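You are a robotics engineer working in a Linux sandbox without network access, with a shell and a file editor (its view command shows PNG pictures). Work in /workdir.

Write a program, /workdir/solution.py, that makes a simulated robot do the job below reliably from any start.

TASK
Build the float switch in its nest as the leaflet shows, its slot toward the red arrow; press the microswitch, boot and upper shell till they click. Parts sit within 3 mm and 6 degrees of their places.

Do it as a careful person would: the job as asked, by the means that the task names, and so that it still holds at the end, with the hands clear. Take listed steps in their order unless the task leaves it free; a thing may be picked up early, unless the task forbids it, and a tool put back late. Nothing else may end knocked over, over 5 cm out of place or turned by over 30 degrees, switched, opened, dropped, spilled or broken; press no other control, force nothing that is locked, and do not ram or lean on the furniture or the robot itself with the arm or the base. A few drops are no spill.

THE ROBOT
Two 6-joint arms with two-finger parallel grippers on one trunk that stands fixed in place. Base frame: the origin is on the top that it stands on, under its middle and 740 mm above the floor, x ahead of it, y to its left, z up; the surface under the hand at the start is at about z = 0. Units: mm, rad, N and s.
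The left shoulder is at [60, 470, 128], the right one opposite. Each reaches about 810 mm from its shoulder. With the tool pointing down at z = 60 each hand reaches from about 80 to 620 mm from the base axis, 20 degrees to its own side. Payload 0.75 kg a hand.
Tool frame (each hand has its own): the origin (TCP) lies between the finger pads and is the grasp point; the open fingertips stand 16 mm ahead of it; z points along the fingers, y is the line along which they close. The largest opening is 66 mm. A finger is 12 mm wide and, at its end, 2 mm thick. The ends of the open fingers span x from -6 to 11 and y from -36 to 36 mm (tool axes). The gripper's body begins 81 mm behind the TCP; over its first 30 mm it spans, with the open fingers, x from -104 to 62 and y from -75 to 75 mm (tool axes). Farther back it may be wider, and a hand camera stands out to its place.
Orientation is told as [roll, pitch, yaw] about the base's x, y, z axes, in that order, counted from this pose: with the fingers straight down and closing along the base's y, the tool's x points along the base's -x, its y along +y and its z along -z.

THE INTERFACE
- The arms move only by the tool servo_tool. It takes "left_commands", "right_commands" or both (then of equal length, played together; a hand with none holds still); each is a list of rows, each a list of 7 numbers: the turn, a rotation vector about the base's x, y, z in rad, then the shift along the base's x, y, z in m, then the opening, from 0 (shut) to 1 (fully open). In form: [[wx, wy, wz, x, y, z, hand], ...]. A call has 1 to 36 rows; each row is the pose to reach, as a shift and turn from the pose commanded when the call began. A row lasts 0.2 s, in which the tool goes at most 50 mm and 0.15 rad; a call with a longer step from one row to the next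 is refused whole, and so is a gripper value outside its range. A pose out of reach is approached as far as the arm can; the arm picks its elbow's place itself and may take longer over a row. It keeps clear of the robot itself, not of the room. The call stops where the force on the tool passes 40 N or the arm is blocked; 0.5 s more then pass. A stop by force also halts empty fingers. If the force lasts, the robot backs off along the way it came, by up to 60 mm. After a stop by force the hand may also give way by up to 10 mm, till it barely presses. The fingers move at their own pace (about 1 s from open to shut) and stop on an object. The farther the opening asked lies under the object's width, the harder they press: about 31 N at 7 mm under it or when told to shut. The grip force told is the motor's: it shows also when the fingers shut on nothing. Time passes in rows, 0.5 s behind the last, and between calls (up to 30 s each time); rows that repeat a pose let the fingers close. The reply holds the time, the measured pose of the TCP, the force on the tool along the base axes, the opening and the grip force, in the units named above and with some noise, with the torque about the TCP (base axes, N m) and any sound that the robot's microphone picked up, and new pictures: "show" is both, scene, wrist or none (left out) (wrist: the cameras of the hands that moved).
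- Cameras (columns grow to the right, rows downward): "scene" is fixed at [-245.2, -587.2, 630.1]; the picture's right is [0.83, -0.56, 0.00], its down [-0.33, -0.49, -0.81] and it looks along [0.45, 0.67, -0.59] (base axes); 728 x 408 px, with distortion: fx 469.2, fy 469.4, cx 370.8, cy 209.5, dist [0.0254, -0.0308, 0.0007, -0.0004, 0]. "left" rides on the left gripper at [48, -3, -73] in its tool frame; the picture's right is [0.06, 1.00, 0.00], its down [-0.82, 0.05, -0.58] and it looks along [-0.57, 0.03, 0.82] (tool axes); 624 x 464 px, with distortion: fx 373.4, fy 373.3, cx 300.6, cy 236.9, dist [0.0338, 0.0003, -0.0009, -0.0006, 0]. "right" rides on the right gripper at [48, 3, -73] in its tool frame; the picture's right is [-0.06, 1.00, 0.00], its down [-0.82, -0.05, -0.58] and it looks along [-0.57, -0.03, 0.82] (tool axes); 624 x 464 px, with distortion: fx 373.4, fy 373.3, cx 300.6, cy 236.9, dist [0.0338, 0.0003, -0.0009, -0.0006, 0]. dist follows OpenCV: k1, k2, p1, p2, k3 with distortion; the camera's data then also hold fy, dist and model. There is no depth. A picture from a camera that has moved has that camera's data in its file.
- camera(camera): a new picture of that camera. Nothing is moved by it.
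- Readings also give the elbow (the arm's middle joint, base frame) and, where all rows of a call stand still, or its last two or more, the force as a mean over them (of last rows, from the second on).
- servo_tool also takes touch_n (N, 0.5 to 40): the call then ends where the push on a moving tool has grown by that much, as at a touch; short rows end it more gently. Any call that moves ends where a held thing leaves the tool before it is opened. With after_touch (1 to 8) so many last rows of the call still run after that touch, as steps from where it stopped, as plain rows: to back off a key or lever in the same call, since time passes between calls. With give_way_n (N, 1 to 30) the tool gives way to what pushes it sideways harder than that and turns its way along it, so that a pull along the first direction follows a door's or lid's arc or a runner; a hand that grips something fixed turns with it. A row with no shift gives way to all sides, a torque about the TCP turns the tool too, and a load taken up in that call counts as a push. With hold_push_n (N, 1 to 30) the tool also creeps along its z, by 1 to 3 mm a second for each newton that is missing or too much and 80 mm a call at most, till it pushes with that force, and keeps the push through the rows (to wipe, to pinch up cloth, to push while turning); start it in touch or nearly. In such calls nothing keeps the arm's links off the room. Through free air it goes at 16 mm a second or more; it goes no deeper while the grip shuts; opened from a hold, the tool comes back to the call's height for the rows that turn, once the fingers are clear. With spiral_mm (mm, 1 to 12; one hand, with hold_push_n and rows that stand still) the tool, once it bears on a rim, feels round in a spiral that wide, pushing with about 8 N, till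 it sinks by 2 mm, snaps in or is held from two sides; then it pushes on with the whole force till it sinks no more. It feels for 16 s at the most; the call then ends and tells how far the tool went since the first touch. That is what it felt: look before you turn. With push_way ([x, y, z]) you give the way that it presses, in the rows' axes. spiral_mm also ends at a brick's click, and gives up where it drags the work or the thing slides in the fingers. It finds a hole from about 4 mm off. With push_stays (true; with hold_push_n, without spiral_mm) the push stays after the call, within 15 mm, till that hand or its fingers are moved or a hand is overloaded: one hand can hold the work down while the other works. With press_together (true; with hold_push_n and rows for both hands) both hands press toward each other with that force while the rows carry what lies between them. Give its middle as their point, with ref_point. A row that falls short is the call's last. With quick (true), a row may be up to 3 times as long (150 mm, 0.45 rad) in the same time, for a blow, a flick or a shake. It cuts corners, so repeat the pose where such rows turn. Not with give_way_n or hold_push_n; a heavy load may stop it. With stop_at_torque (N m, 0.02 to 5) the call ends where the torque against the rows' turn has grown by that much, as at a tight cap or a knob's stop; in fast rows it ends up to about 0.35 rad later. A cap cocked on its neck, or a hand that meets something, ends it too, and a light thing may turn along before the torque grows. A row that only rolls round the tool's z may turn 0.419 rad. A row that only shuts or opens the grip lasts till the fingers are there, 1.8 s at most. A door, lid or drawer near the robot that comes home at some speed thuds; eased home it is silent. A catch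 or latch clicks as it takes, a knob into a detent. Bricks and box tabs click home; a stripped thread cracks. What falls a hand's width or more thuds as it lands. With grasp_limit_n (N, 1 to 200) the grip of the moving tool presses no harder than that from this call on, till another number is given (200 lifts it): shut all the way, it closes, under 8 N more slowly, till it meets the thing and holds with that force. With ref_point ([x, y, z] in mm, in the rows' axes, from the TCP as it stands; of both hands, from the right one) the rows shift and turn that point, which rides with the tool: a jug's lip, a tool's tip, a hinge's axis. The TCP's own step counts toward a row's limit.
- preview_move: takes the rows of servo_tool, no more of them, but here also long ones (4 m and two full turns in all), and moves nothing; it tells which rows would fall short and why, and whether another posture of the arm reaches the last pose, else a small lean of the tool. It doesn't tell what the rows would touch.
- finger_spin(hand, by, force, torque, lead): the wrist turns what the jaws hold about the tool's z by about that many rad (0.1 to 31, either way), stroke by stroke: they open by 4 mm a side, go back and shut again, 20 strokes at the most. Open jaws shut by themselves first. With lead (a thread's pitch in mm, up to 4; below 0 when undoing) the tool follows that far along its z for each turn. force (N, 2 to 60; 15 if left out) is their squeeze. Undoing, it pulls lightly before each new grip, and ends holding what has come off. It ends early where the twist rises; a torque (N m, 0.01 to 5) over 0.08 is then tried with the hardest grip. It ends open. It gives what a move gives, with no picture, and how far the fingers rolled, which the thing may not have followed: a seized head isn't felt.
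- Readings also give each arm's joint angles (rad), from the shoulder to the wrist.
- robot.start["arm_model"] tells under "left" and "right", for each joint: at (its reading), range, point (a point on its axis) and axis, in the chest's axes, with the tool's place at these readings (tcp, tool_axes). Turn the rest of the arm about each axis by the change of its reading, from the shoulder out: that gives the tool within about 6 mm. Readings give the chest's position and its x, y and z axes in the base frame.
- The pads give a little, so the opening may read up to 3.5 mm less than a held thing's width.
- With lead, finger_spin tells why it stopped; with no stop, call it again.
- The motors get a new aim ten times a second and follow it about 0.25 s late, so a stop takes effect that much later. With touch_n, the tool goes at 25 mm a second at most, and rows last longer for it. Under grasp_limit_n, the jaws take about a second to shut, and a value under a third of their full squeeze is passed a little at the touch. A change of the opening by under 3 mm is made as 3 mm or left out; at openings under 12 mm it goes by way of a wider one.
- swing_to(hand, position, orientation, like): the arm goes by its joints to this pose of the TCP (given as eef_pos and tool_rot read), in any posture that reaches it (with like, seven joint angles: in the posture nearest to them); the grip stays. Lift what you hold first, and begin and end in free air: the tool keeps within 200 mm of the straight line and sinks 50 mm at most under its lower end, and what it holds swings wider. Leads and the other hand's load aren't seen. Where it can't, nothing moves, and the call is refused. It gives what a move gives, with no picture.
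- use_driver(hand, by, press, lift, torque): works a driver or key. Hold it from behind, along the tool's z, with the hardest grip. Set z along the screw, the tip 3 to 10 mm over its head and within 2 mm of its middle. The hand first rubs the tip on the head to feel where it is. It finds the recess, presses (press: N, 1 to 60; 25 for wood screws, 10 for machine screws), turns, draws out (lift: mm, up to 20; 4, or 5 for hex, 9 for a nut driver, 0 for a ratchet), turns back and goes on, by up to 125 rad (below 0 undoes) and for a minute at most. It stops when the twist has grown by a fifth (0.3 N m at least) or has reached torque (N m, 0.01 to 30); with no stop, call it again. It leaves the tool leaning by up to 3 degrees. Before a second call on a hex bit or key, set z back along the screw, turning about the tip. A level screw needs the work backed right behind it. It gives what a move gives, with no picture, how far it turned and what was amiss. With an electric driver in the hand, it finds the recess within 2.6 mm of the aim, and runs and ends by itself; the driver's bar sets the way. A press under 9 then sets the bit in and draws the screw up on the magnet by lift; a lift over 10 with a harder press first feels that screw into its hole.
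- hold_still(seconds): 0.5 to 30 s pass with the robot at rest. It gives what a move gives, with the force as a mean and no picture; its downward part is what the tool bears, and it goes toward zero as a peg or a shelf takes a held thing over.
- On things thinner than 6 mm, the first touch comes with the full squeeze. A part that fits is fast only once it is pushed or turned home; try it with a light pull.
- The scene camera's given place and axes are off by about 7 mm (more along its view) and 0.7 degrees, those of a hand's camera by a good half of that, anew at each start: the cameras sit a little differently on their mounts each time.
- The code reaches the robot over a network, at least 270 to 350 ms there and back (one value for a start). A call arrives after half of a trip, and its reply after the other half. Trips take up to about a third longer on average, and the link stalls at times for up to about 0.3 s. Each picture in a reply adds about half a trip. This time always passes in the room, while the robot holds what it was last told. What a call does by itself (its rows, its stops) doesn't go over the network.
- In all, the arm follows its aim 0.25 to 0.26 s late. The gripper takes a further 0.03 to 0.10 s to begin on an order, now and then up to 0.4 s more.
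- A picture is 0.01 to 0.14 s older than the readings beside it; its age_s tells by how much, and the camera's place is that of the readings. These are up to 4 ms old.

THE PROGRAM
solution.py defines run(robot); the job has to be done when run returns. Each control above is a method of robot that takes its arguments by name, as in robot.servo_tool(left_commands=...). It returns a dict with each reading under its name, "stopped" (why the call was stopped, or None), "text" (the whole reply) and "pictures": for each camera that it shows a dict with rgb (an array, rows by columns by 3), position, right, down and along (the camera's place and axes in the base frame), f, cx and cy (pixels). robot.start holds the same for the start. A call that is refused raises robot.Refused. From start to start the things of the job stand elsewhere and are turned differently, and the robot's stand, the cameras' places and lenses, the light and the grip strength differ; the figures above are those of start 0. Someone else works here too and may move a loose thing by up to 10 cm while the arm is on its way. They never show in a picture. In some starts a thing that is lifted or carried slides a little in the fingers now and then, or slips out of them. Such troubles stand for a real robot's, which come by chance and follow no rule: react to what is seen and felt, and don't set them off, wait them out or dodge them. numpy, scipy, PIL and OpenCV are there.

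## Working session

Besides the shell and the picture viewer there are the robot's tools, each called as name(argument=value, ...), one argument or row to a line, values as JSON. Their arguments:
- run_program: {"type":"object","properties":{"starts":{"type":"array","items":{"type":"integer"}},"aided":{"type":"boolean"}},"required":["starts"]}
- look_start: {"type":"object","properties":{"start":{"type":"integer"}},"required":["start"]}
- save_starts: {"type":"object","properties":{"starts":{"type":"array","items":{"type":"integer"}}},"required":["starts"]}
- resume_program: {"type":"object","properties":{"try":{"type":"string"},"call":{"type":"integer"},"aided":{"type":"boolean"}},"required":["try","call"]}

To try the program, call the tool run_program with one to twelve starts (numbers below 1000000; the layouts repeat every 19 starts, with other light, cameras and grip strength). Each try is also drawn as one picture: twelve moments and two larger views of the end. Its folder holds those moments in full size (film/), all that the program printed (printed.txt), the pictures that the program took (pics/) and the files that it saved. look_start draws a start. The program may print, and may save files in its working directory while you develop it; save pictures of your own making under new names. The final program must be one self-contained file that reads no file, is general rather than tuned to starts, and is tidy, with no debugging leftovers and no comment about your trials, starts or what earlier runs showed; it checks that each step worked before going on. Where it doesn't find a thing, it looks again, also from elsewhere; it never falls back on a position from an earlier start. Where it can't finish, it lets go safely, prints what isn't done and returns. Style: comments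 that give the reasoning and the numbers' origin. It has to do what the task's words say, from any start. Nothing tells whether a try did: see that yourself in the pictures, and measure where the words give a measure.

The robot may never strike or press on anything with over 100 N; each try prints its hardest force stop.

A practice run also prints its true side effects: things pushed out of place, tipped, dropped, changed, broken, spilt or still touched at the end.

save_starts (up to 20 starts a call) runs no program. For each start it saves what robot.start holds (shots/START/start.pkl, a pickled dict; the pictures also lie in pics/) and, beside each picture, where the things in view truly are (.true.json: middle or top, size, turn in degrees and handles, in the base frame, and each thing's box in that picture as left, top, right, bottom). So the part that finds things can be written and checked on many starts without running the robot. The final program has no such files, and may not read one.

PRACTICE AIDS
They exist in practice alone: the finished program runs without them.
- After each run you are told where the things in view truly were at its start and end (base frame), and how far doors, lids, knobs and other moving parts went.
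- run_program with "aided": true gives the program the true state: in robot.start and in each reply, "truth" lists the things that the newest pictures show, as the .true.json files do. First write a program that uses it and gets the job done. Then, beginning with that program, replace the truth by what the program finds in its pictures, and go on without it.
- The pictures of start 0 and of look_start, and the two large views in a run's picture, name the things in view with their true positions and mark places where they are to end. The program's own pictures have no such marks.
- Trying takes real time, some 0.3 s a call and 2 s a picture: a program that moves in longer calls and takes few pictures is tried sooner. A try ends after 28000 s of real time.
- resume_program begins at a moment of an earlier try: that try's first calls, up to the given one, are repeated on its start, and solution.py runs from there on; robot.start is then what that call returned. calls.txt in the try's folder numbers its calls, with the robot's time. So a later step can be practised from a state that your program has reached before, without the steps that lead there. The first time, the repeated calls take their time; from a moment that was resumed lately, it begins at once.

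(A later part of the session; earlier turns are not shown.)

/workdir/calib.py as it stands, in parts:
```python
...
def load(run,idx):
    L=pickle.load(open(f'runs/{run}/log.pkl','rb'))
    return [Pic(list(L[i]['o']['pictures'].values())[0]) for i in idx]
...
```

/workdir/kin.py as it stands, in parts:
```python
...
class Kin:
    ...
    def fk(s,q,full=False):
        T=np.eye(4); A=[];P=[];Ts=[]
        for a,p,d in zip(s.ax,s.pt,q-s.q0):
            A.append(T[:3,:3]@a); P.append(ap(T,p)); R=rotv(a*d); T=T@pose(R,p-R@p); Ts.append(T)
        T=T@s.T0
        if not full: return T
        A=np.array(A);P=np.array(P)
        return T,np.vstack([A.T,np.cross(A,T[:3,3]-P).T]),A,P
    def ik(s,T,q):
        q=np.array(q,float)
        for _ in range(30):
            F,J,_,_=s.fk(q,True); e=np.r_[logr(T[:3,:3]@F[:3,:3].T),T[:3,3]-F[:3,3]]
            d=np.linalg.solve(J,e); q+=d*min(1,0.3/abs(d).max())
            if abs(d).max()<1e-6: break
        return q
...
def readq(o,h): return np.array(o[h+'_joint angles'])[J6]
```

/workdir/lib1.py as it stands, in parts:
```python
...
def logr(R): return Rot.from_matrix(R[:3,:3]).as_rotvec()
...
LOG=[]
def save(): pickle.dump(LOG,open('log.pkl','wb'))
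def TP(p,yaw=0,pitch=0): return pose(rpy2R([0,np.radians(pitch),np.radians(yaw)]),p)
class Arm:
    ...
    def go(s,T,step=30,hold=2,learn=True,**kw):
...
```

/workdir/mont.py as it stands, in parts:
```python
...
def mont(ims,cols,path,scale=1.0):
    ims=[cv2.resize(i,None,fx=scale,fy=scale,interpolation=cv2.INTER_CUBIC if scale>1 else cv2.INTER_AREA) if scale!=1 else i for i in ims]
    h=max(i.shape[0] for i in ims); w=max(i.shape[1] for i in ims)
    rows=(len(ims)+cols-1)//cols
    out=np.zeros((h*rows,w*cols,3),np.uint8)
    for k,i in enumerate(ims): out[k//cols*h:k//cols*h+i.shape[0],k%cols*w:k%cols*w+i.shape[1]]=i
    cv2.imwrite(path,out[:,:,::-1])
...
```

```bash
cd /workdir && cat calib.py c_lower.py c_nest.py c_fing.py mont.py an6.py an7.py; ls runs runs/006* shots/0 shots/0/pics; cat runs/006*/printed.txt | head -80
```

```text
from geo import *
from mont import mont
import pickle
def joint(build,par,free,pics,Ts,sigs=(1.5,1.2,1,1,0.8,0.8),masks=None,skip=None,posew=None):
    par=dict(par); Ts=list(Ts); nf=len(free); par0=dict(par)
    for sig in sigs:
        m=Mesh(build(par),skip=skip); dP=[]
        for k in free:
            q=dict(par); q[k]+=0.01; dP.append((m.points(np.vstack([s[0] for s in build(q)]))-m.P)/0.01)
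        Js=[];offs=[];ws=[]
        for i,(pic,T) in enumerate(zip(pics,Ts)):
            idx=m.seen(T); uv,n,off,w=match(pic,m,T,idx,sig,None if masks is None else masks[i])
            P=ap(T,m.P[idx]); C=T[:3,3]; g=n*pic.f/P[:,2:]; G=np.c_[g,-(g*P[:,:2]).sum(1)/P[:,2]]
            J=np.zeros((len(idx),nf+6*len(pics))); J[:,nf+6*i:nf+6*i+6]=np.c_[np.cross(P-C,G),G]
            for k in range(nf): J[:,k]=((dP[k][idx]@T[:3,:3].T)*G).sum(1)
            Js.append(J);offs.append(off);ws.append(w)
        J=np.vstack(Js);off=np.concatenate(offs);w=np.concatenate(ws); r=off
        D=np.diag([1.0]*nf+([100]*3+[0.05]*3)*len(pics))
        for _ in range(5):
            ww=w/(1+(r/(0.6*sig))**2); H=(J*ww[:,None]).T@J+D; x=np.linalg.solve(H,J.T@(ww*off)); r=off-J@x
        for k in range(nf): par[free[k]]+=x[k]
        for i,T in enumerate(Ts):
            y=x[nf+6*i:nf+6*i+6]; R=rotv(y[:3]); C=T[:3,3]; Ts[i]=pose(R,C+y[3:]-R@C)@T
    sd=np.sqrt(np.diag(inv(H)))[:nf]
    print(' '.join(f'{k}={par[k]:.2f}({s:.2f})' for k,s in zip(free,sd)),' rms',np.sqrt((ww*r*r).sum()/ww.sum()).round(2))
    return par,Ts
def fingermask(pics):
    m=np.max([p.lab[...,0] for p in pics],0)<35
    return cv2.dilate(m.astype(np.uint8),np.ones((7,7)))
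def load(run,idx):
    L=pickle.load(open(f'runs/{run}/log.pkl','rb'))
    return [Pic(list(L[i]['o']['pictures'].values())[0]) for i in idx]
def center(pic,m,T,blob):
    uv=pic.proj(ap(T,m.V)); h=cv2.convexHull(uv.astype(np.float32)); M=cv2.moments(h); c=np.array([M['m10'],M['m01']])/M['m00']
    ys,xs=np.nonzero(blob); t=np.array([xs.mean(),ys.mean()])
    a,b=pic.rays([c,t]); w=np.cross(a/np.linalg.norm(a),b/np.linalg.norm(b))
    return pose(rotv(w))@T
def biggest(mask,near=None):
    n,l,st,ce=cv2.connectedComponentsWithStats(mask.astype(np.uint8))
    sc=st[1:,4].astype(float)
    if near is not None: sc=sc*np.exp(-((ce[1:]-near)**2).sum(1)/2/50**2)
    b=(l==1+sc.argmax()).astype(np.uint8); ys,xs=np.nonzero(b)
    return cv2.fillConvexPoly(b,cv2.convexHull(np.c_[xs,ys].astype(np.int32)),1)
import copy
def outline_only(m,pic,T,keep=None):
    "copy of mesh using only samples on the projected outline"
    idx=m.seen(T); uv=pic.proj(ap(T,m.P[idx])); im=np.zeros((pic.h,pic.w),np.uint8)
    for t in pic.proj(m.front(T)): cv2.fillConvexPoly(im,np.round(t*16).astype(np.int32),1,cv2.LINE_8,4)
    d=cv2.distanceTransform(im,cv2.DIST_L2,3); o=pic.sample(uv[:,None],d)[:,0]<1.8
    m2=copy.copy(m); m2.use=np.zeros_like(m.use); m2.use[idx[o]]=True
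    if keep is not None: m2.use|=keep
    return m2
def chroma(pic):
    p=copy.copy(pic); p.lab=pic.lab*np.float32([0.0,1.5,1]); return p
def score(m,pics,Ts,fm):
    s=0
    for p,T in zip(pics,Ts):
        uv,n,off,w=match(p,m,T,m.seen(T),1,fm); s+=(w*np.exp(-off**2/2/.5)).sum()
    return s
from calib import *
def rib(axis,a0,a1,u,q):
    return bar(axis,a0,a1,[(u-q['rw'],q['fz']),(u+q['rw'],q['fz']),(u+q['rw'],q['rs']),(u,q['rz']),(u-q['rw'],q['rs'])])
def build(q):
    R=lambda d,z:ring(55-d,29-d,z,max(q['r']-d,1.5) if d<5 else q['ri'],5)
    s=[loft([R(q['bi'],0),R(0,q['bz']),R(0,q['sz']),R(q['lo'],q['sz']),R(q['lo'],q['lz']),R(q['lt'],q['tz']),R(q['li'],q['tz']),R(q['li'],q['fz'])])]
    hy=29-q['li']; hx=55-q['li']
    s+=[rib(1,-hy,hy,q[k],q) for k in ('x1','x2','x3')]
    for sg in (1,-1):
        s+=[rib(0,-hx,q['x1'],sg*q['y1'],q),rib(0,q['x1'],q['x3'],sg*q['y2'],q),rib(0,q['x3'],hx,sg*q['y3'],q)]
    z=q['fz']+.05
    s.append(decal([[q['t1'],0,z],[q['t0'],q['tw'],z],[q['t0'],-q['tw'],z]]))
    return s
par=dict(r=7,ri=3,bi=2,bz=2,sz=9,lo=3.2,lz=13,lt=4.5,tz=15,li=6.5,fz=2.5,rw=1,rs=6,rz=8,x1=-28,x2=16,x3=31,y1=20.5,y2=16,y3=12,t0=-15,t1=4.5,tw=9)
if __name__=='__main__':
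    pics=load('003_start0',range(2,11)); fm=fingermask(load('003_start0',range(2,24)[:9])+load('003_start0',(12,13,14,15,17,18,19,20,21)))
    skip=lambda P:(P[:,0]>47)&(abs(P[:,1])<8)&(P[:,2]>5)
    m=Mesh(build(par),skip=skip); Ts=[]
    for p in pics:
        T=inv(p.T)@flat(295,298,0,np.radians(148)); T=center(p,m,T,biggest((p.lab[...,2]>35)))
        T,s=fit(p,m,T,mask=fm); Ts.append(T); print(round(s,2),end=' ')
    free=[k for k in par if k not in('tz',)]
    for _ in range(2): par,Ts=joint(build,par,free,pics,Ts,masks=[fm]*9,skip=skip)
    m=Mesh(build(par),skip=skip)
    for p,T in zip(pics,Ts):
        W=p.T@T; print(W[:3,3].round(1),np.degrees(Rot.from_matrix(W[:3,:3]).as_euler('xyz')).round(1))
    mont([draw(pics[i],[(m,Ts[i])],3) for i in (2,3,6,8)],2,'tmp/a.png')
    pickle.dump((par,Ts),open('tmp/lower.pkl','wb')); np.save('tmp/fm_left.npy',fm)
from calib import *
def build(q):
    s=[loft([ring(q['px'],q['py'],-8,q['pc'],2),ring(q['px'],q['py'],-q['pc'],q['pc'],2),ring(q['px']-q['pc'],q['py']-q['pc'],0,.01,2)])]
    R=lambda d,z:ring(q['ix']+d,q['iy']+d,z)
    s.append(loft([R(q['w'],0),R(q['w'],q['h']),R(q['c'],q['h']),R(0,q['h']-q['cz']),R(0,0)],(False,False)))
    s.append(decal([[q['t1'],0,.05],[q['t0'],q['tw'],.05],[q['t0'],-q['tw'],.05]]))
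    s.append(loft([disc(q['ro'],0,20,q['rx']),disc(q['ro'],q['rh'],20,q['rx']),disc(q['ri'],q['rh'],20,q['rx']),disc(q['ri'],0,20,q['rx'])],(False,False)))
    for sx in (1,-1):
        for sy in (1,-1):
            s.append(loft([disc(q['wr'],z,16,sx*q['bx'],sy*q['by']) for z in (0,q['wh'])]))
            s.append(loft([disc(q['hr'],z,6,sx*q['bx'],sy*q['by']) for z in (q['wh'],q['hh'])]))
    return s
par=dict(px=80,py=55,pc=0.6,ix=55.6,iy=29.6,w=8,h=5,c=2.5,cz=2.5,t1=78,t0=63,tw=12,ro=9,ri=5,rh=4,rx=-72,wr=7,wh=1,hr=6,hh=5,bx=71,by=46)
if __name__=='__main__':
    pics=load('003_start0',(17,18,19,20,21)); fm=np.load('tmp/fm_left.npy')
    m=Mesh(build(par)); Ts=[]
    for p in pics:
        best=None
        for dx in (-8,0,8):
          for dy in (-8,0,8):
            T=inv(p.T)@flat(245+dx,15+dy,8,np.radians(-86.3))
            T,s=fit(p,m,T,mask=fm,sigs=(10,8,6,4,3,2,1.5,1))
            if best is None or s>best[0]: best=(s,T)
        Ts.append(best[1]); print(round(best[0],2),end=' ')
    free=[k for k in par if k not in('px',)]
    for _ in range(2): par,Ts=joint(build,par,free,pics,Ts,masks=[fm]*9)
    m=Mesh(build(par))
    for p,T in zip(pics,Ts):
        W=p.T@T; print(W[:3,3].round(1),np.degrees(Rot.from_matrix(W[:3,:3]).as_euler('xyz')).round(1))
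    mont([draw(pics[i],[(m,Ts[i])],2) for i in (1,4)],2,'tmp/a.png')
    pickle.dump((par,Ts),open('tmp/nest.pkl','wb'))
from calib import *
from kin import *
from scipy.optimize import least_squares
np.set_printoptions(linewidth=200,suppress=True,precision=2)
def finger(q,sg,op):
    def rg(z,x0,x1,y0,y1):
        r=np.array([[x1,y1,z],[x0,y1,z],[x0,y0,z],[x1,y0,z]],float); r[:,1]=sg*(r[:,1]+op/2); return r[::sg]
    return loft([rg(-24,q[0],q[1],q[2],q[3]),rg(16,q[4],6,q[5],q[6])])
q0=np.array([-6,16,2,22,-6,0,2.])
data=[]
BA={('004_start0','left'):[-3.2,-.4,1.3,6.85,4.17,-.9],('004_start0','right'):[1.5,-.9,-.2,6.13,3.77,-2.8],('004_start19','left'):[-3.7,2,1.3,.1,.9,.4],('004_start19','right'):[-5.5,-2.6,0,1.35,-4.44,-4.2]}
for run in ('004_start0','004_start19'):
    L=pickle.load(open(f'runs/{run}/log.pkl','rb'))
    for l in L[1:]:
        if l['tag']=='fingers' and l['o'][l['h']+'_opening']>10:
            p=Pic(l['o']['pictures'][l['h']]); data.append((list(BA).index((run,l['h'])),p,inv(readT(l['o'],l['h']))@p.T,l['o'][l['h']+'_opening']))
print(data[0][2],data[4][2])
def mesh(q,op):
    m=Mesh([finger(q,s,op) for s in (1,-1)],1.0); m.crease[:]=False; m.use=m.P[:,2]>-8; return m
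B=np.array(list(BA.values())); x=np.r_[q0,B.ravel()]
def TT(x,k,M): y=x[7:].reshape(4,6)[k]; return inv(pose(rotv(y[:3]/1000),y[3:])@M)
for sig in (15,10,8,6,4,3,2,1.5,1):
    ms=[]
    for k,p,M,op in data:
        m=mesh(x[:7],op); T=TT(x,k,M); idx=m.seen(T); uv,n,off,w=match(p,m,T,idx,sig,floor=6); ms.append((m,idx,uv+n*off[:,None],n,w))
    def res(x):
        r=[]
        for (k,p,M,op),(m,idx,t,n,w) in zip(data,ms):
            P=m.points(np.vstack([finger(x[:7],s,op)[0] for s in (1,-1)]))[idx]
            r.append(((p.proj(ap(TT(x,k,M),P))-t)*n).sum(1)*w*0.3)
        return np.r_[np.concatenate(r),((x[7:].reshape(4,6)-B)/[4,4,6,2,2,3]).ravel()*.3,(x[:7]-q0)*.02]
    s=least_squares(res,x,loss='cauchy',f_scale=sig*.2); x=s.x
print(x[:7]); print(x[7:].reshape(4,6)); print(B); print(np.median(abs(s.fun))/.3)
mont([draw(data[i][1],[(mesh(x[:7],data[i][3]),TT(x,data[i][0],data[i][2]))],2,box=np.array([80,140,540,330])) for i in (3,1,14,15)],2,'tmp/a.png')
import cv2, numpy as np
def mont(ims,cols,path,scale=1.0):
    ims=[cv2.resize(i,None,fx=scale,fy=scale,interpolation=cv2.INTER_CUBIC if scale>1 else cv2.INTER_AREA) if scale!=1 else i for i in ims]
    h=max(i.shape[0] for i in ims); w=max(i.shape[1] for i in ims)
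    rows=(len(ims)+cols-1)//cols
    out=np.zeros((h*rows,w*cols,3),np.uint8)
    for k,i in enumerate(ims): out[k//cols*h:k//cols*h+i.shape[0],k%cols*w:k%cols*w+i.shape[1]]=i
    cv2.imwrite(path,out[:,:,::-1])
def plot(series,title='',w=800,h=190,x=None,dots=False):
    im=np.full((h,w,3),255,np.uint8); ys=np.concatenate([np.asarray(s,float) for s in series]); lo,hi=np.nanmin(ys),np.nanmax(ys); hi+=1e-9
    X=[np.arange(len(s)) if x is None else np.asarray(x,float) for s in series]; x0=min(a.min() for a in X); x1=max(a.max() for a in X)+1e-9
    fy=lambda v:h-12-(v-lo)/(hi-lo)*(h-24)
    st=10**np.floor(np.log10((hi-lo)/2)); st*=5 if (hi-lo)/st>15 else 2 if (hi-lo)/st>7 else 1
    for v in np.arange(np.ceil(lo/st)*st,hi,st):
        cv2.line(im,(40,int(fy(v))),(w,int(fy(v))),(220,220,220)); cv2.putText(im,f'{v:.4g}',(0,int(fy(v))+4),0,.4,(0,0,0))
    for k,(s,xx) in enumerate(zip(series,X)):
        p=np.c_[45+(xx-x0)/(x1-x0)*(w-55),fy(np.asarray(s,float))]; p=p[np.isfinite(p).all(1)].astype(np.int32); c=[(220,0,0),(0,0,220),(0,0,0),(0,160,0),(200,0,200),(220,140,0)][k%6]
        if not dots: cv2.polylines(im,[p],False,c,1,cv2.LINE_AA)
        for u in p: cv2.circle(im,tuple(int(v) for v in u),2 if dots else 1,c,-1)
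    cv2.putText(im,f'{title} x:{x0:.3g}..{x1:.3g}',(50,12),0,.45,(0,0,0)); return im
from kin import *
import pickle,sys
from scipy.optimize import least_squares
np.set_printoptions(linewidth=200,suppress=True,precision=2)
for run in ('004_start0','004_start19'):
    st=pickle.load(open(f'runs/{run}/log.pkl','rb'))[0]['start']
    obs=[o for i,o in enumerate(pickle.load(open(f'tmp/obs_{run}.pkl','rb'))) if o['tag']!='step' or i%9==0]
    Ks={h:Kin(st,h) for h in ('left','right')}
    for o in obs:
        T=readT(o['o'],o['h']); o['mount']=inv(T)@o['cam']; o['q']=Ks[o['h']].ik(T,readq(o['o'],o['h']))
    mount={h:[o['mount'] for o in obs if o['h']==h][0] for h in Ks}
    def res(x,mode):
        W=dict(nest=flat(x[0],x[1],8,x[2]),lower=flat(295,298,0,np.radians(148)),upper=flat(128,-251,0,np.radians(-153))); r=[]
        for o in obs:
            y=x[3:].reshape(2,-1)[int(o['h']=='right')]; K=Ks[o['h']]
            T,J,A,P=K.fk(o['q'],True); dq=y[:6]/1000
            if mode>=1:
                dq=dq+y[12:18]/1000*np.cross(A,P[4]+0.3*(T[:3,3]-P[4])-P)[:,2]/300
            F=K.fk(o['q']+dq)
            C=F@pose(rotv(y[6:9]/1000),y[9:12])@mount[o['h']]
            D=inv(W[o['name']])@C@o['T']; r.append(np.r_[np.degrees(logr(D)),D[:3,3]])
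        return np.array(r)
    for mode in (0,1):
        n=18; pr=np.r_[0,0,0,np.tile([1/50]*6+[1/8]*3+[1/4]*3+[1/30]*6,2)]*0.4
        x=least_squares(lambda x:np.r_[(res(x,mode)*[2,2,4,1,1,1]).ravel(),pr*x],np.r_[245,14,-1.55,np.zeros(2*n)],loss='soft_l1',f_scale=0.6).x
        r=res(x,mode); print(run,mode,x[:3],'med res',np.median(abs(r),0),'max',abs(r).max(0)); print(x[3:].reshape(2,-1))
    for o,a in zip(obs,r): 
        if abs(a).max()>1: print(o['h'],o['name'],round(o['s'],2),a)
from kin import *
import pickle,sys
np.set_printoptions(linewidth=200,suppress=True,precision=1)
from scipy.optimize import least_squares
L=pickle.load(open('runs/005_start0/log.pkl','rb')); st=L[0]['start']; K=Kin(st,'left')
print([x for l in L[1:] if l['tag']=='press' and l['o']['stopped'] for x in l['o']['text'].split('\n')[-2:]])
ls=[l for l in L[1:] if l['h']=='left' and l['tag'] in('big','fix','down')]
def feats(q):
    T,J,A,P=K.fk(q,True); up=np.array([0,0,1.])
    lev=lambda p,n:np.array([np.cross(A[j],p-P[j])@up if j<=n else 0 for j in range(6)])/300
    return np.array([lev(P[2],1),lev(P[4],3),lev(T[:3,3],5),lev(T[:3,3]-100*T[:3,0],5)-lev(T[:3,3],5)]).T
F=np.array([feats(l['q']) for l in ls]); S=np.array([l['sg'] for l in ls]); big=np.array([abs(l['qs'][-1]-l['qs'][0])>0.003 for l in ls])
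def res(x):
    r=[]
    for l,f,s,b in zip(ls,F,S,big):
        C=K.fk(l['cs'][-2]); C=pose(C[:3,:3]@rotv(x[:3]/1000),C[:3,3]+x[3:6]); c=K.ik(C,l['q'])
        r.append(((c-l['q'])*1000-x[6:12]*s-(f*x[12:].reshape(6,4)).sum(1))*b)
    return np.array(r)
s=least_squares(lambda x:np.r_[res(x).ravel(),x*0.02],np.zeros(36),loss='soft_l1',f_scale=2)
print(s.x[:6],s.x[6:12]); print(s.x[12:].reshape(6,4)); r=res(s.x)
for t in ('big','fix','down'):
    i=np.array([l['tag']==t for l in ls]); print(t,np.sqrt((r[i]**2).sum(0)/big[i].sum(0)),(r[i]*S[i]).sum(0)/big[i].sum(0))
print(np.degrees(R2rpy(readT(st,'left'))),F[0])
runs:
002_start0
003_start0
004_start0
004_start19
005_start0
006_start0

runs/006_start0:
calls.txt
film
film.png
log.pkl
pics
printed.txt
solution.py

shots/0:
pics
start.pkl

shots/0/pics:
000_left.json
000_left.png
000_left.true.json
000_right.json
000_right.png
000_right.true.json
000_scene.json
000_scene.png
000_scene.true.json
l  err [-2.1  2.   4.4] [-0.6 -0.3 -0.2] dq [ -6.7 -16.3  -1.9   6.    7.7  -9.6] b [ 6.5 15.1  1.8 -5.8 -7.5  9.3] d [ 3.5 20.8 10.1  4.   7.8  3.9] 
r  err [-1.3 -2.2  3.3] [ 0.2 -0.3 -0.1] dq [  0.5 -15.5   9.7  -2.   -0.3   3.3] b [-0.5 14.5 -9.4  2.   0.3 -3.2] d [ 3.5 21.1  9.8  4.   8.   4. ] 
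25 0 -90 ["r3 robot's body", "r3 robot's body", ' 186', ' 168', ' 198']
25 0 -45 ["r3 robot's body", "r3 robot's body", ' 186', ' 168', ' 198']
25 0 0 ["r3 robot's body", "r3 robot's body", ' 180', ' 162', ' 192']
25 0 45 ["r3 robot's body", "r3 robot's body", ' 180', ' 162', ' 192']
25 0 90 ["r3 robot's body", "r3 robot's body", ' 174', ' 156', ' 186']
25 0 135 ["r3 robot's body", "r3 robot's body", ' 174', ' 156', ' 186']
25 0 175 ["r3 robot's body", "r3 robot's body", ' 180', ' 156', ' 192']
130 0 -90 ["r3 robot's body", "r3 robot's body", ' 186', ' 168', 'r3 is stretched']
130 0 -45 ["r3 robot's body", "r3 robot's body", ' 186', ' 168', 'r3 is stretched']
130 0 0 ["r3 robot's body", "r3 robot's body", ' 180', ' 162', 'r3 is stretched']
130 0 45 ["r3 robot's body", "r3 robot's body", ' 180', ' 162', 'r3 is stretched']
130 0 90 ["r3 robot's body", "r3 robot's body", ' 174', ' 156', 'r3 is stretched']
130 0 135 ["r3 robot's body", "r3 robot's body", ' 174', ' 156', 'r3 is stretched']
130 0 175 ["r3 robot's body", "r3 robot's body", ' 180', ' 156', 'r3 is stretched']
25 -25 -90 ["r3 robot's body", "r3 robot's body", ' 210', ' 186', 'r3 he shoulder)']
25 -25 -45 ["r3 robot's body", "r3 robot's body", "r3 robot's body", "r3 robot's body", "r3 robot's body"]
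25 -25 0 ["r3 robot's body", "r3 robot's body", "r3 robot's body", "r3 robot's body", "r3 robot's body"]
25 -25 45 ["r3 robot's body", "r3 robot's body", ' 228', ' 204', "r3 robot's body"]
25 -25 90 ["r3 robot's body", "r3 robot's body", ' 156', ' 138', ' 162']
25 -25 135 ["r3 robot's body", ' 162', '  96', '  84', ' 102']
25 -25 175 ["r3 robot's body", ' 144', '  84', '  78', 'r3 he shoulder)']
25 25 -90 ["r3 robot's body", "r3 robot's body", ' 162', ' 144', ' 174']
25 25 -45 ["r3 robot's body", ' 174', ' 108', '  96', ' 114']
25 25 0 ["r3 robot's body", ' 150', '  90', '  78', '  96']
25 25 45 ["r3 robot's body", ' 210', ' 126', ' 114', 'r3 he shoulder)']
25 25 90 ["r3 robot's body", "r3 robot's body", ' 198', ' 174', 'r3 he shoulder)']
25 25 135 ["r3 robot's body", "r3 robot's body", "r3 robot's body", ' 228', "r3 robot's body"]
25 25 175 ["r3 robot's body", "r3 robot's body", "r3 robot's body", "r3 robot's body", "r3 robot's body"]
```

View /workdir/start0/pics/000_scene.png

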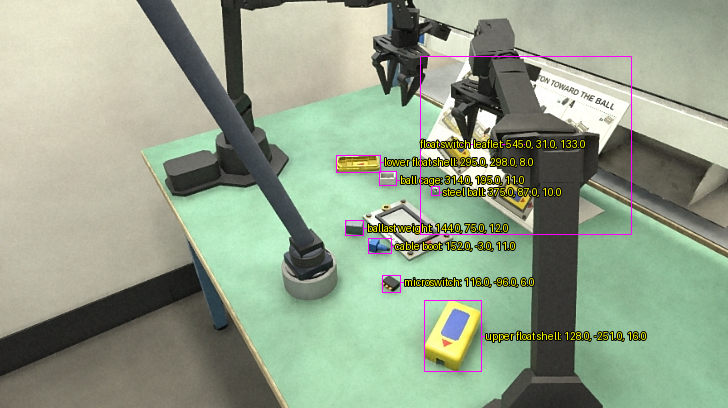

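```bash
cd /workdir && cat > an8.py <<'E'
from kin import *
import pickle
np.set_printoptions(linewidth=200,suppress=True,precision=3)
L=pickle.load(open('runs/006_start0/log.pkl','rb')); st=L[0]['start']; K=Kin(st,'right')
print(st['arm_model']['right']); print(st['arm_model']['left']['range'])
res=[l for l in L if 'res' in l][0]['res']
print(res[2][5]); print(res[0][5])
seen=set()
for z,pitch,yaw,phi,k,t,Ts in res:
    if k is None: print('ok',z,pitch,yaw,phi); continue
    if k<4:
        continue
    q=readq(st,'right')
    for T in Ts[:k-1]: q=K.ik(T,q)
    q2=K.ik(Ts[k-1],q)
    T,J,A,P=K.fk(q,True)
    print(z,pitch,yaw,phi,q,q2[0],P[4].round(0))
E
python3 an8.py | head -90
```

```text
{'at': [0.9512, 0.53512, 0.0, 0.85329, 0.00157, 1.76732, 0.95016], 'range': [[-3.05433, 3.05433], [-1.81514, 1.22173], [0.0, 0.0], [0.03491, 3.10669], [-3.05433, 3.05433], [-1.8326, 2.19911], [-3.05433, 3.05433]], 'point': [[60.0, -470.0, -48.0], [60.0, -470.0, 0.0], [60.0, -470.0, 0.0], [178.6, -303.7, 227.7], [292.8, -143.6, 264.0], [349.9, -63.5, 282.1], [348.9, -64.7, 177.4]], 'axis': [[0.0, 0.0, 1.0], [-0.8141, 0.5807, 0.0], [0.0, 0.0, 0.0], [-0.8141, 0.5807, 0.0], [0.571, 0.8006, 0.1814], [-0.8143, 0.5804, 0.0016], [-0.0094, -0.0106, -0.9999]], 'slides': [False, False, False, False, False, False, False], 'tcp': [348.1, -65.7, 82.4], 'tool_axes': [[-1.0, -0.0006, 0.0087], [-0.0007, 0.9999, -0.0106], [-0.0086, -0.0106, -0.9999]]}
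[[-3.05433, 3.05433], [-1.81514, 1.22173], [0.0, 0.0], [0.03491, 3.10669], [-3.05433, 3.05433], [-1.8326, 2.19911], [-3.05433, 3.05433]]
right hand would fall short: row 12, 13, 14, 15, 16, 17, 18, 19, 20, 21, 22, 23, 24, 25, 26, 27, 28, 29, 30, 31, 32, 33, 34, 35 (row 12: the arm would meet the robot's body; short by 5.0 mm and 0.0 rad; no clear posture reaches the last pose from here)
right hand would fall short: row 3, 4, 5, 6, 7, 8, 9, 10, 11, 12, 13, 14, 15, 16, 17, 18, 19, 20, 21, 22, 23, 24, 25, 26, 27, 28, 29, 30, 31, 32, 33, 34, 35 (row 3: the arm would meet the robot's body; short by 181.0 mm and 0.0 rad; no clear posture reaches the last pose from here)
25 0 -90 -40 [1.325 0.209 2.023 0.    0.909 2.894] 1.3395337006098293 [ 147. -123.  225.]
25 0 -90 -10 [1.323 0.474 1.594 0.    1.073 2.893] 1.3359254970231789 [171. -30. 225.]
25 0 -90 20 [1.331 0.832 0.945 0.    1.364 2.901] 1.3404593705544965 [192.  70. 225.]
25 0 -45 -40 [1.324 0.209 2.023 0.001 0.909 2.109] 1.339424815953936 [ 147. -123.  225.]
25 0 -45 -10 [1.323 0.474 1.594 0.001 1.074 2.107] 1.3358392113089745 [171. -30. 225.]
25 0 -45 20 [1.331 0.832 0.945 0.001 1.365 2.116] 1.340388415708022 [192.  70. 225.]
25 0 0 -40 [1.339 0.216 2.012 0.001 0.913 1.338] 1.3541641832890605 [ 143. -119.  225.]
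25 0 0 -10 [1.336 0.473 1.596 0.001 1.073 1.335] 1.3490366607330448 [165. -29. 225.]
25 0 0 20 [1.34  0.817 0.973 0.001 1.352 1.339] 1.3495106703176007 [186.  68. 225.]
25 0 45 -40 [1.339 0.216 2.012 0.001 0.914 0.553] 1.3542202268639314 [ 143. -119.  225.]
25 0 45 -10 [1.336 0.473 1.596 0.    1.074 0.549] 1.3490819734470478 [165. -29. 225.]
25 0 45 20 [1.34  0.817 0.973 0.    1.353 0.554] 1.3495479991385513 [186.  68. 225.]
25 0 90 -40 [ 1.354  0.224  2.001 -0.     0.918 -0.217] 1.368883982166688 [ 138. -116.  225.]
25 0 90 -10 [ 1.349  0.472  1.597 -0.     1.073 -0.222] 1.3624161785793136 [160. -28. 225.]
25 0 90 20 [ 1.35   0.802  1.    -0.     1.34  -0.222] 1.358879176065992 [180.  66. 225.]
25 0 135 -40 [ 1.354  0.224  2.001 -0.001  0.917 -1.002] 1.3689928187141733 [ 138. -116.  225.]
25 0 135 -10 [ 1.349  0.472  1.597 -0.001  1.073 -1.007] 1.3625037584729833 [159. -28. 225.]
25 0 135 20 [ 1.35   0.802  1.001 -0.001  1.339 -1.007] 1.3589516568750424 [180.  66. 225.]
25 0 175 -40 [ 1.34   0.216  2.012 -0.001  0.913 -1.715] 1.3544836419318906 [ 142. -119.  225.]
25 0 175 -10 [ 1.349  0.472  1.597 -0.001  1.073 -1.705] 1.3625348079398445 [159. -28. 225.]
25 0 175 20 [ 1.341  0.817  0.973 -0.001  1.352 -1.714] 1.349721536034496 [186.  68. 225.]
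130 0 -90 -40 [1.325 0.044 1.85  0.    1.247 2.895] 1.3395337279745283 [ 147. -123.  330.]
130 0 -90 -10 [1.323 0.352 1.417 0.    1.372 2.893] 1.3359255133902295 [171. -30. 330.]
130 0 -45 -40 [1.324 0.044 1.85  0.001 1.247 2.109] 1.339424903124671 [ 147. -123.  330.]
130 0 -45 -10 [1.323 0.353 1.417 0.001 1.372 2.107] 1.3358392622995252 [171. -30. 330.]
130 0 0 -40 [1.339 0.053 1.839 0.001 1.25  1.338] 1.3541642811553778 [ 143. -119.  330.]
130 0 0 -10 [1.336 0.351 1.419 0.001 1.372 1.335] 1.3490367188328865 [165. -29. 330.]
130 0 45 -40 [1.339 0.053 1.839 0.    1.251 0.553] 1.3542202836672728 [ 143. -119.  330.]
130 0 45 -10 [1.336 0.351 1.419 0.    1.372 0.55 ] 1.349082007088755 [165. -29. 330.]
130 0 90 -40 [ 1.354  0.061  1.828 -0.     1.253 -0.217] 1.3688839696480377 [ 138. -116.  330.]
130 0 90 -10 [ 1.349  0.35   1.42  -0.     1.372 -0.222] 1.3624161709586171 [160. -28. 330.]
130 0 135 -40 [ 1.354  0.061  1.828 -0.001  1.253 -1.002] 1.368992747300557 [ 138. -116.  330.]
130 0 135 -10 [ 1.349  0.35   1.42  -0.001  1.371 -1.008] 1.3625037155191115 [159. -28. 330.]
130 0 175 -40 [ 1.34   0.053  1.839 -0.001  1.25  -1.715] 1.3544835540666336 [ 142. -119.  330.]
130 0 175 -10 [ 1.349  0.35   1.42  -0.001  1.371 -1.706] 1.362534756140059 [159. -28. 330.]
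25 -25 -90 -40 [ 1.322  0.436  1.733 -0.106  1.398  2.933] 1.3347147814742688 [165. -54. 206.]
25 -25 -90 -10 [ 1.328  0.773  1.12  -0.102  1.672  2.91 ] 1.339058756118086 [189.  51. 206.]
25 -25 45 -40 [ 1.345  0.014  2.385 -0.57   0.428  1.044] 1.3653146108792937 [ 120. -210.  206.]
25 -25 45 -10 [ 1.342  0.318  1.932 -0.434  0.559  0.887] 1.3574131362655437 [147. -96. 206.]
25 -25 90 -40 [ 1.347  0.073  2.305  0.277  0.35  -0.466] 1.3650041020708379 [ 124. -188.  206.]
25 -25 90 -10 [ 1.348  0.281  1.991  0.215  0.453 -0.398] 1.3637770825132811 [ 142. -109.  206.]
25 -25 90 20 [ 1.353  0.505  1.611  0.161  0.605 -0.331] 1.3645378548862521 [158. -27. 206.]
25 -25 135 -70 [ 1.348 -0.007  2.413  0.679  0.604 -1.55 ] 1.3602558104390527 [ 117. -217.  206.]
25 -25 135 -40 [ 1.349  0.24   2.057  0.594  0.691 -1.443] 1.363616215558157 [ 138. -125.  206.]
25 -25 135 -10 [ 1.351  0.371  1.842  0.543  0.761 -1.373] 1.3653791062074574 [148. -75. 206.]
25 -25 135 20 [ 1.348  0.519  1.587  0.492  0.856 -1.302] 1.3593382010159776 [161. -23. 206.]
25 -25 175 -70 [ 1.341  0.181  2.148  0.538  0.952 -2.062] 1.350316909740473 [ 135. -148.  206.]
25 -25 175 -40 [ 1.345  0.4    1.794  0.497  1.068 -1.98 ] 1.3576396480074568 [153. -65. 206.]
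25 -25 175 -10 [ 1.337  0.524  1.577  0.474  1.153 -1.938] 1.3497656139455405 [167. -22. 206.]
25 25 -90 -40 [1.328 0.066 2.315 0.302 0.349 2.635] 1.3466455301662443 [ 129. -192.  206.]
25 25 -90 -10 [1.331 0.282 1.99  0.231 0.454 2.715] 1.3475293571021556 [ 148. -110.  206.]
25 25 -90 20 [1.331 0.523 1.579 0.174 0.621 2.781] 1.3421989405862076 [169. -23. 206.]
25 25 -45 -70 [ 1.322 -0.035  2.448  0.689  0.609  1.557] 1.3348269757528766 [ 121. -229.  206.]
25 25 -45 -40 [1.318 0.226 2.079 0.604 0.698 1.66 ] 1.3331990863454837 [ 147. -133.  206.]
25 25 -45 -10 [1.321 0.373 1.84  0.548 0.774 1.738] 1.3355380104904466 [160. -77. 206.]
25 25 -45 20 [1.326 0.537 1.554 0.492 0.877 1.826] 1.337152964536591 [172. -19. 206.]
25 25 0 -70 [1.334 0.187 2.14  0.515 0.99  1.009] 1.3442677932218636 [ 138. -147.  206.]
25 25 0 -40 [1.335 0.412 1.773 0.477 1.113 1.087] 1.3477749204753882 [158. -62. 206.]
25 25 0 -10 [1.34  0.545 1.539 0.458 1.202 1.14 ] 1.35232685882945 [167. -15. 206.]
25 25 0 20 [1.337 0.708 1.242 0.439 1.324 1.199] 1.3464703410930818 [180.  35. 206.]
25 25 45 -70 [1.349 0.193 2.131 0.245 1.205 0.43 ] 1.3586287960707863 [ 134. -143.  206.]
25 25 45 -40 [1.348 0.512 1.599 0.231 1.411 0.481] 1.3594159285536407 [161. -25. 206.]
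25 25 45 -10 [1.343 0.72  1.22  0.226 1.579 0.515] 1.3545245094054241 [178.  39. 206.]
25 25 90 -40 [ 1.347  0.451  1.707 -0.095  1.412 -0.189] 1.3593278289212565 [156. -47. 206.]
25 25 90 -10 [ 1.35   0.771  1.124 -0.093  1.674 -0.211] 1.3614344626651769 [177.  53. 206.]
25 25 135 -10 [ 1.348  0.649  1.352 -0.372  1.398 -0.896] 1.3600938957183704 [171.  19. 206.]
```

```bash
cd /workdir && cat shots/0/pics/000_scene.true.json | head -40; cat > an9.py <<'E'
import json,numpy as np,pickle,glob
J=1.325
for k in range(19):
    th={}
    for c in ('scene','left','right'):
        d=json.load(open(f'shots/{k}/pics/000_{c}.true.json'))
        d=d['things'] if isinstance(d,dict) else d
        for t in d: th[t['name']]=t
    st=pickle.load(open(f'shots/{k}/start.pkl','rb'))
    line=[]
    for n,t in th.items():
        p=np.array(t.get('middle',t.get('top')),float); yaw=t.get('turn',t.get('turn_deg',0))
        if 'leaflet' in n: continue
        best=[]
        for s in (1,-1):
            nrm=np.array([np.sin(J),s*np.cos(J)]); d=-(p[:2]-[60,s*470])@nrm
            r=np.linalg.norm(p[:2]-[60,s*470])
            best.append((d,r))
        d=min(b[0] for b in best if b[1]<640)
        if d>0: line.append(f"{n.split()[0] if 'shell' in n else n.split()[-1]}({p[0]:.0f},{p[1]:.0f},{yaw}) d={d:.0f}")
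    print(k,len(th),np.round(st['arm_model']['left']['point'][0]),np.round(st['chest position']),line)
E
python3 an9.py
```

```text
{"time_s": 0.0, "things": [{"name": "lower float shell", "centre": [295.0, 298.0, 8.0], "size": [110.0, 58.0, 15.0], "yaw": 148.0, "tilt": 0, "foot_top_z": [0.0, 15.0], "box": [336, 155, 380, 172]}, {"name": "ballast weight", "centre": [144.0, 75.0, 12.0], "size": [18.0, 36.0, 24.0], "yaw": -133.0, "tilt": 0, "foot_top_z": [0.0, 24.0], "box": [345, 220, 363, 235]}, {"name": "ball cage", "centre": [314.0, 195.0, 11.0], "size": [39.0, 28.0, 22.0], "yaw": 143.0, "tilt": 0, "foot_top_z": [0.0, 22.0], "box": [379, 171, 396, 185]}, {"name": "steel ball", "centre": [375.0, 87.0, 10.0], "size": [19.0, 19.0, 19.0], "yaw": 2.0, "tilt": 0, "foot_top_z": [0.0, 19.0], "box": [431, 186, 439, 195]}, {"name": "microswitch", "centre": [116.0, -96.0, 6.0], "size": [12.0, 28.0, 20.0], "yaw": -163.0, "tilt": 90, "foot_top_z": [0.0, 12.0], "box": [382, 275, 400, 292]}, {"name": "cable boot", "centre": [152.0, -3.0, 11.0], "size": [36.0, 20.0, 22.0], "yaw": -58.0, "tilt": 0, "foot_top_z": [0.0, 22.0], "box": [368, 238, 391, 253]}, {"name": "upper float shell", "centre": [128.0, -251.0, 16.0], "size": [110.0, 58.0, 31.0], "yaw": -153.0, "tilt": 0, "foot_top_z": [0.0, 31.0], "box": [424, 300, 481, 371]}, {"name": "float switch leaflet", "centre": [545.0, 31.0, 133.0], "size": [420.0, 193.0, 265.0], "yaw": -92.0, "tilt": 0, "foot_top_z": [0.0, 265.0], "box": [420, 56, 631, 234]}]}Traceback (most recent call last):
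  File "/workdir/an9.py", line 16, in <module>
    nrm=np.array([np.sin(J),s*np.cos(J)]); d=-(p[:2]-[60,s*470])@nrm
                                               ~^^^^
IndexError: too many indices for array: array is 0-dimensional, but 1 were indexed
```

```bash
cd /workdir && sed -i "s/t.get('middle',t.get('top'))/t['centre']/; s/t.get('turn',t.get('turn_deg',0))/t['yaw']/" an9.py && python3 an9.py
```

```text
0 8 [ 60. 470. -48.] [  0.   0. 128.] ['weight(144,75,-133.0) d=15', 'microswitch(116,-96,-163.0) d=37', 'boot(152,-3,-58.0) d=24']
1 8 [ 60. 470. -48.] [ -0.   0. 128.] []
2 8 [ 60. 470. -48.] [  0.   0. 128.] ['upper(151,-15,141.0) d=22']
3 8 [ 60. 470. -48.] [ -0.  -0. 128.] ['upper(129,-140,23.0) d=13']
4 8 [ 60. 470. -48.] [  0.   0. 128.] ['weight(159,69,-96.0) d=2', 'cage(101,14,-25.0) d=71', 'ball(112,119,-90.0) d=35']
5 8 [ 60. 470. -48.] [ -0.  -0. 128.] ['boot(159,-56,-161.0) d=5']
6 8 [ 60. 470. -48.] [  0.  -0. 128.] ['ball(64,123,35.0) d=81', 'microswitch(101,-39,-109.0) d=65']
7 8 [ 60. 470. -48.] [ -0.   0. 128.] ['weight(133,75,165.0) d=25', 'ball(172,18,2.0) d=1', 'upper(120,-162,43.0) d=17']
8 8 [ 60. 470. -48.] [  0.  -0. 128.] ['lower(42,141,5.0) d=98', 'ball(84,14,72.0) d=88', 'upper(120,-204,109.0) d=7']
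9 8 [ 60. 470. -48.] [ -0.   0. 128.] ['lower(145,45,-118.0) d=21', 'boot(99,-68,42.0) d=60']
10 8 [ 60. 470. -48.] [  0.  -0. 128.] []
11 8 [ 60. 470. -48.] [  0.  -0. 128.] ['upper(10,-135,-96.0) d=130']
12 8 [ 60. 470. -48.] [  0.   0. 128.] []
13 8 [ 60. 470. -48.] [ -0.   0. 128.] ['cage(87,54,55.0) d=75', 'upper(115,-125,31.0) d=31']
14 8 [ 60. 470. -48.] [ -0.   0. 128.] ['upper(96,-124,23.0) d=49']
15 8 [ 60. 470. -48.] [ -0.  -0. 128.] []
16 8 [ 60. 470. -48.] [ -0.   0. 128.] []
17 8 [ 60. 470. -48.] [  0.  -0. 128.] ['weight(89,114,152.0) d=58', 'ball(51,239,-28.0) d=65', 'upper(147,-100,-48.0) d=6']
18 8 [ 60. 470. -48.] [  0.  -0. 128.] []
```

```bash
cd /workdir
cp lib1.py solution.py && cat >> solution.py <<'E'
def run(robot):
    L=Arm(robot,'left'); Rr=Arm(robot,'right'); LOG.append(dict(start=robot.start))
    L.go(TP([250,330,230])); Rr.go(TP([250,-300,200]))
    for A,s in ((Rr,-1),(L,1)):
        def row(T): return [*logr(T[:3,:3]@A.C[:3,:3].T),*((T[:3,3]-A.C[:3,3])/1000),1]
        def at(j,r=280,z=150): return TP([60+r*np.cos(j),s*(470-r*np.sin(j)),z])
        for j in (1.3,1.4,1.5,1.6,1.75,1.9,2.2,-1.2):
            print(A.h,j,robot.preview_move(**{A.h+'_commands':[row(at(j))]})['text'])
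        js=np.arange(1.2,1.5,.01)
        print(robot.preview_move(**{A.h+'_commands':[row(at(j)) for j in js]})['text'])
    A=Rr; s=-1
    def at(j,r=280,z=150): return TP([60+r*np.cos(j),s*(470-r*np.sin(j)),z])
    A.go(at(1.25)); A.go(at(1.5),learn=False,show='scene'); print(A.o['text'])
    for j in (1.45,1.55,1.7,1.9):
        try:
            o=robot.swing_to(hand='right',position=list(at(j)[:3,3]),orientation=[0,0,0]); print(j,o['text'])
            robot.camera(camera='scene')
        except robot.Refused as e: print(j,'refused',e)
    save()
E
```

```text
(no output)
```

run_program(
  starts=[1],
  aided=true,
)

```text
start 1: the program ran to its end; ended at 18 s after 26 calls; force stops 0; side effects: none; picture: runs/007_start1/film.png
truly, at the start (base frame, mm): lower float shell middle [175.0, 84.0, 8.0], turned 126.0 degrees; ballast weight middle [378.0, -30.0, 12.0], turned -66.0 degrees; ball cage middle [406.0, -93.0, 11.0], turned -73.0 degrees; steel ball middle [271.0, 194.0, 10.0], turned -48.0 degrees; microswitch middle [331.0, -82.0, 6.0], turned -173.0 degrees; cable boot middle [385.0, -174.0, 11.0], turned -142.0 degrees; upper float shell middle [187.0, -126.0, 16.0], turned 168.0 degrees; float switch leaflet middle [551.0, 114.0, 133.0], turned -87.0 degrees
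truly, at the end (base frame, mm): lower float shell middle [175.0, 84.0, 8.0], turned 126.0 degrees; ballast weight middle [378.0, -30.0, 12.0], turned -66.0 degrees; ball cage middle [406.0, -93.0, 11.0], turned -73.0 degrees; steel ball middle [271.0, 194.0, 10.0], turned -48.0 degrees; microswitch middle [331.0, -82.0, 6.0], turned -173.0 degrees; cable boot middle [385.0, -174.0, 11.0], turned -142.0 degrees; upper float shell middle [187.0, -126.0, 16.0], turned 168.0 degrees; float switch leaflet middle [551.0, 114.0, 133.0], turned -87.0 degrees
th the tool turned by [-0.367, 0.367, -0.017] rad about the base axes)
left 1.75 left hand would fall short: row 1 (row 1: the arm would meet the robot's body; short by 124.0 mm and 0.0 rad; no clear posture reaches the last pose from here)
left 1.9 left hand would fall short: row 1 (row 1: the arm would meet the robot's body; short by 160.0 mm and 0.0 rad; no clear posture reaches the last pose from here)
left 2.2 left hand would fall short: row 1 (row 1: the arm would meet the robot's body; short by 221.0 mm and 0.0 rad; no clear posture reaches the last pose from here)
left -1.2 left hand would fall short: row 1 (row 1: the arm would meet the robot's body; short by 34.0 mm and 0.0 rad; no clear posture reaches the last pose from here; it does with the tool turned by [0.0, 0.262, 0.0] rad about the base axes)
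left hand would fall short: row 16, 17, 18, 19, 20, 21, 22, 23, 24, 25, 26, 27, 28, 29, 30, 31 (row 16: the arm would meet the robot's body; short by 5.0 mm and 0.0 rad; no clear posture reaches the last pose from here; it does with the tool turned by [0.0, 0.262, 0.0] rad about the base axes)
r  err [ 0.2  1.3 -4.2] [-0.9 -0.6 -0. ] dq [ 10.8  15.7  -0.7 -14.7  -3.8  15.1] b [ 0.   6.4  2.   7.8 -8.  -6.4] d [ 3.2 15.8 10.   3.5  7.4  3.5] 
r  err [47.6 -9.3 -2.5] [-0.8 -0.7 -0. ] dq [-163.2    3.9    5.   -15.6    2.1 -158.7] b [ 0.   6.4  2.   7.8 -8.  -6.4] d [ 3.2 15.8 10.   3.5  7.4  3.5] 
clock: 16.3
left_eef_pos: [250.1, 330.0, 237.2]
left_tool_rot: [-0.014, -0.007, -0.003]
left_force: [-1.8, 2.3, -1.5]
left_torque: [-0.06, -0.09, 0.0]
left_opening: 66.1
left_grip_force: 0.1
left_joint angles: [0.63, -0.414, 0.0, 1.95, 0.007, 1.593, 0.625]
left_elbow: [5.9, 508.9, 427.0]
right_eef_pos: [127.4, -200.0, 147.5]
right_tool_rot: [-0.014, -0.012, 0.0]
right_force: [4.0, 9.4, 0.7]
right_torque: [0.34, -0.11, 0.06]
right_opening: 66.1
right_grip_force: 0.0
right_joint angles: [1.337, -0.218, 0.0, 2.082, -0.014, 1.29, 1.34]
right_elbow: [58.0, -476.9, 433.9]
right hand out of reach, approached as far as the arm can: row 1 (row 1: the arm would meet the robot's body; short by 3.0 mm and 0.0 rad)
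right joints allow a turn about the tool's z of: [1.571, -4.363]
chest position: [-0.0, 0.1, 128.1]
chest axes: [[1.0, 0.0, 0.0], [0.0, 1.0, 0.0], [0.0, 0.0, 1.0]]
1.45 refused it found no way there; nothing moved
1.55 refused it found no way there; nothing moved
1.7 refused it found no way there; nothing moved
1.9 refused it found no way there; nothing moved
```

```bash
cd /workdir && head -14 runs/007_start1/printed.txt | cut -c1-420; ls runs/007_start1/pics
```

```text
l  err [-0.5  0.7  6.3] [-0.7 -0.3 -0.2] dq [ -6.9  -9.7 -13.4   6.8  12.   -9.8] b [  6.8   9.1  12.9  -6.7 -11.7   9.6] d [ 3.5 21.4 10.3  4.   7.8  4. ] 
r  err [-1.6 -3.3  5.1] [ 0.6 -0.1 -0.2] dq [-10.5 -18.4  -1.5   6.2  11.8  -8. ] b [ 10.2  17.    1.4  -6.  -11.3   7.8] d [ 3.4 20.7 10.   4.   7.7  3.9] 
right 1.3 every row is in reach
right 1.4 right hand would fall short: row 1 (row 1: the arm would meet the robot's body; short by 21.0 mm and 0.0 rad; no clear posture reaches the last pose from here; it does with the tool turned by [-0.192, 0.192, 0.0] rad about the base axes)
right 1.5 right hand would fall short: row 1 (row 1: the arm would meet the robot's body; short by 51.0 mm and 0.0 rad; no clear posture reaches the last pose from here; it does with the tool turned by [0.0, 0.262, 0.0] rad about the base axes)
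right 1.6 right hand would fall short: row 1 (row 1: the arm would meet the robot's body; short by 79.0 mm and 0.0 rad; no clear posture reaches the last pose from here; it does with the tool turned by [0.0, 0.524, 0.0] rad about the base axes)
right 1.75 right hand would fall short: row 1 (row 1: the arm would meet the robot's body; short by 118.0 mm and 0.0 rad; no clear posture reaches the last pose from here)
right 1.9 right hand would fall short: row 1 (row 1: the arm would meet the robot's body; short by 154.0 mm and 0.0 rad; no clear posture reaches the last pose from here)
right 2.2 right hand would fall short: row 1 (row 1: the arm would meet the robot's body; short by 217.0 mm and 0.0 rad; no clear posture reaches the last pose from here)
right -1.2 right hand would fall short: row 1 (row 1: the arm would meet the robot's body; short by 32.0 mm and 0.0 rad; no clear posture reaches the last pose from here; it does with the tool turned by [-0.262, 0.0, 0.0] rad about the base axes)
right hand would fall short: row 16, 17, 18, 19, 20, 21, 22, 23, 24, 25, 26, 27, 28, 29, 30, 31 (row 16: the arm would meet the robot's body; short by 4.0 mm and 0.0 rad; no clear posture reaches the last pose from here; it does with the tool turned by [0.0, 0.262, 0.0] rad about the base axes)
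left 1.3 every row is in reach
left 1.4 left hand would fall short: row 1 (row 1: the arm would meet the robot's body; short by 28.0 mm and 0.0 rad; no clear posture reaches the last pose from here; it does with the tool turned by [-0.192, 0.192, 0.0] rad about the base axes)
left 1.5 left hand would fall short: row 1 (row 1: the arm would meet the robot's body; short by 56.0 mm and 0.0 rad; no clear posture reaches the last pose from here; it does with the tool turned by [0.0, 0.262, 0.0] rad about the base axes)
000_left.json
000_left.png
000_right.json
000_right.png
000_scene.json
000_scene.png
024_scene.json
024_scene.png
```

```bash
cd /workdir
cat > v1.py <<'E'
import json,numpy as np,pickle,cv2
from mont import mont
rows=[]
for name in ('ballast weight','steel ball','ball cage','microswitch','cable boot'):
    ims=[]
    for k in range(19):
        st=pickle.load(open(f'shots/{k}/start.pkl','rb'))
        for c in ('left','right'):
            for t in json.load(open(f'shots/{k}/pics/000_{c}.true.json'))['things']:
                if t['name']==name:
                    b=t['box']; cx,cy=(b[0]+b[2])//2,(b[1]+b[3])//2; im=cv2.copyMakeBorder(st['pictures'][c]['rgb'],40,40,40,40,0)
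                    if 0<cx<624 and 0<cy<464:
                        cr=cv2.resize(im[cy+8:cy+72,cx+8:cx+72],(112,112),interpolation=cv2.INTER_CUBIC); cv2.putText(cr,f'{k}{c[0]}',(0,10),0,.4,(255,0,0)); ims.append(cr)
    ims=(ims+[np.zeros((112,112,3),np.uint8)]*28)[:24]; rows+=ims
mont(rows,12,'tmp/a.png')
E
python3 v1.py
```

```text
Traceback (most recent call last):
  File "/workdir/v1.py", line 11, in <module>
    b=t['box']; cx,cy=(b[0]+b[2])//2,(b[1]+b[3])//2; im=cv2.copyMakeBorder(st['pictures'][c]['rgb'],40,40,40,40,0)
      ~^^^^^^^
KeyError: 'box'
```

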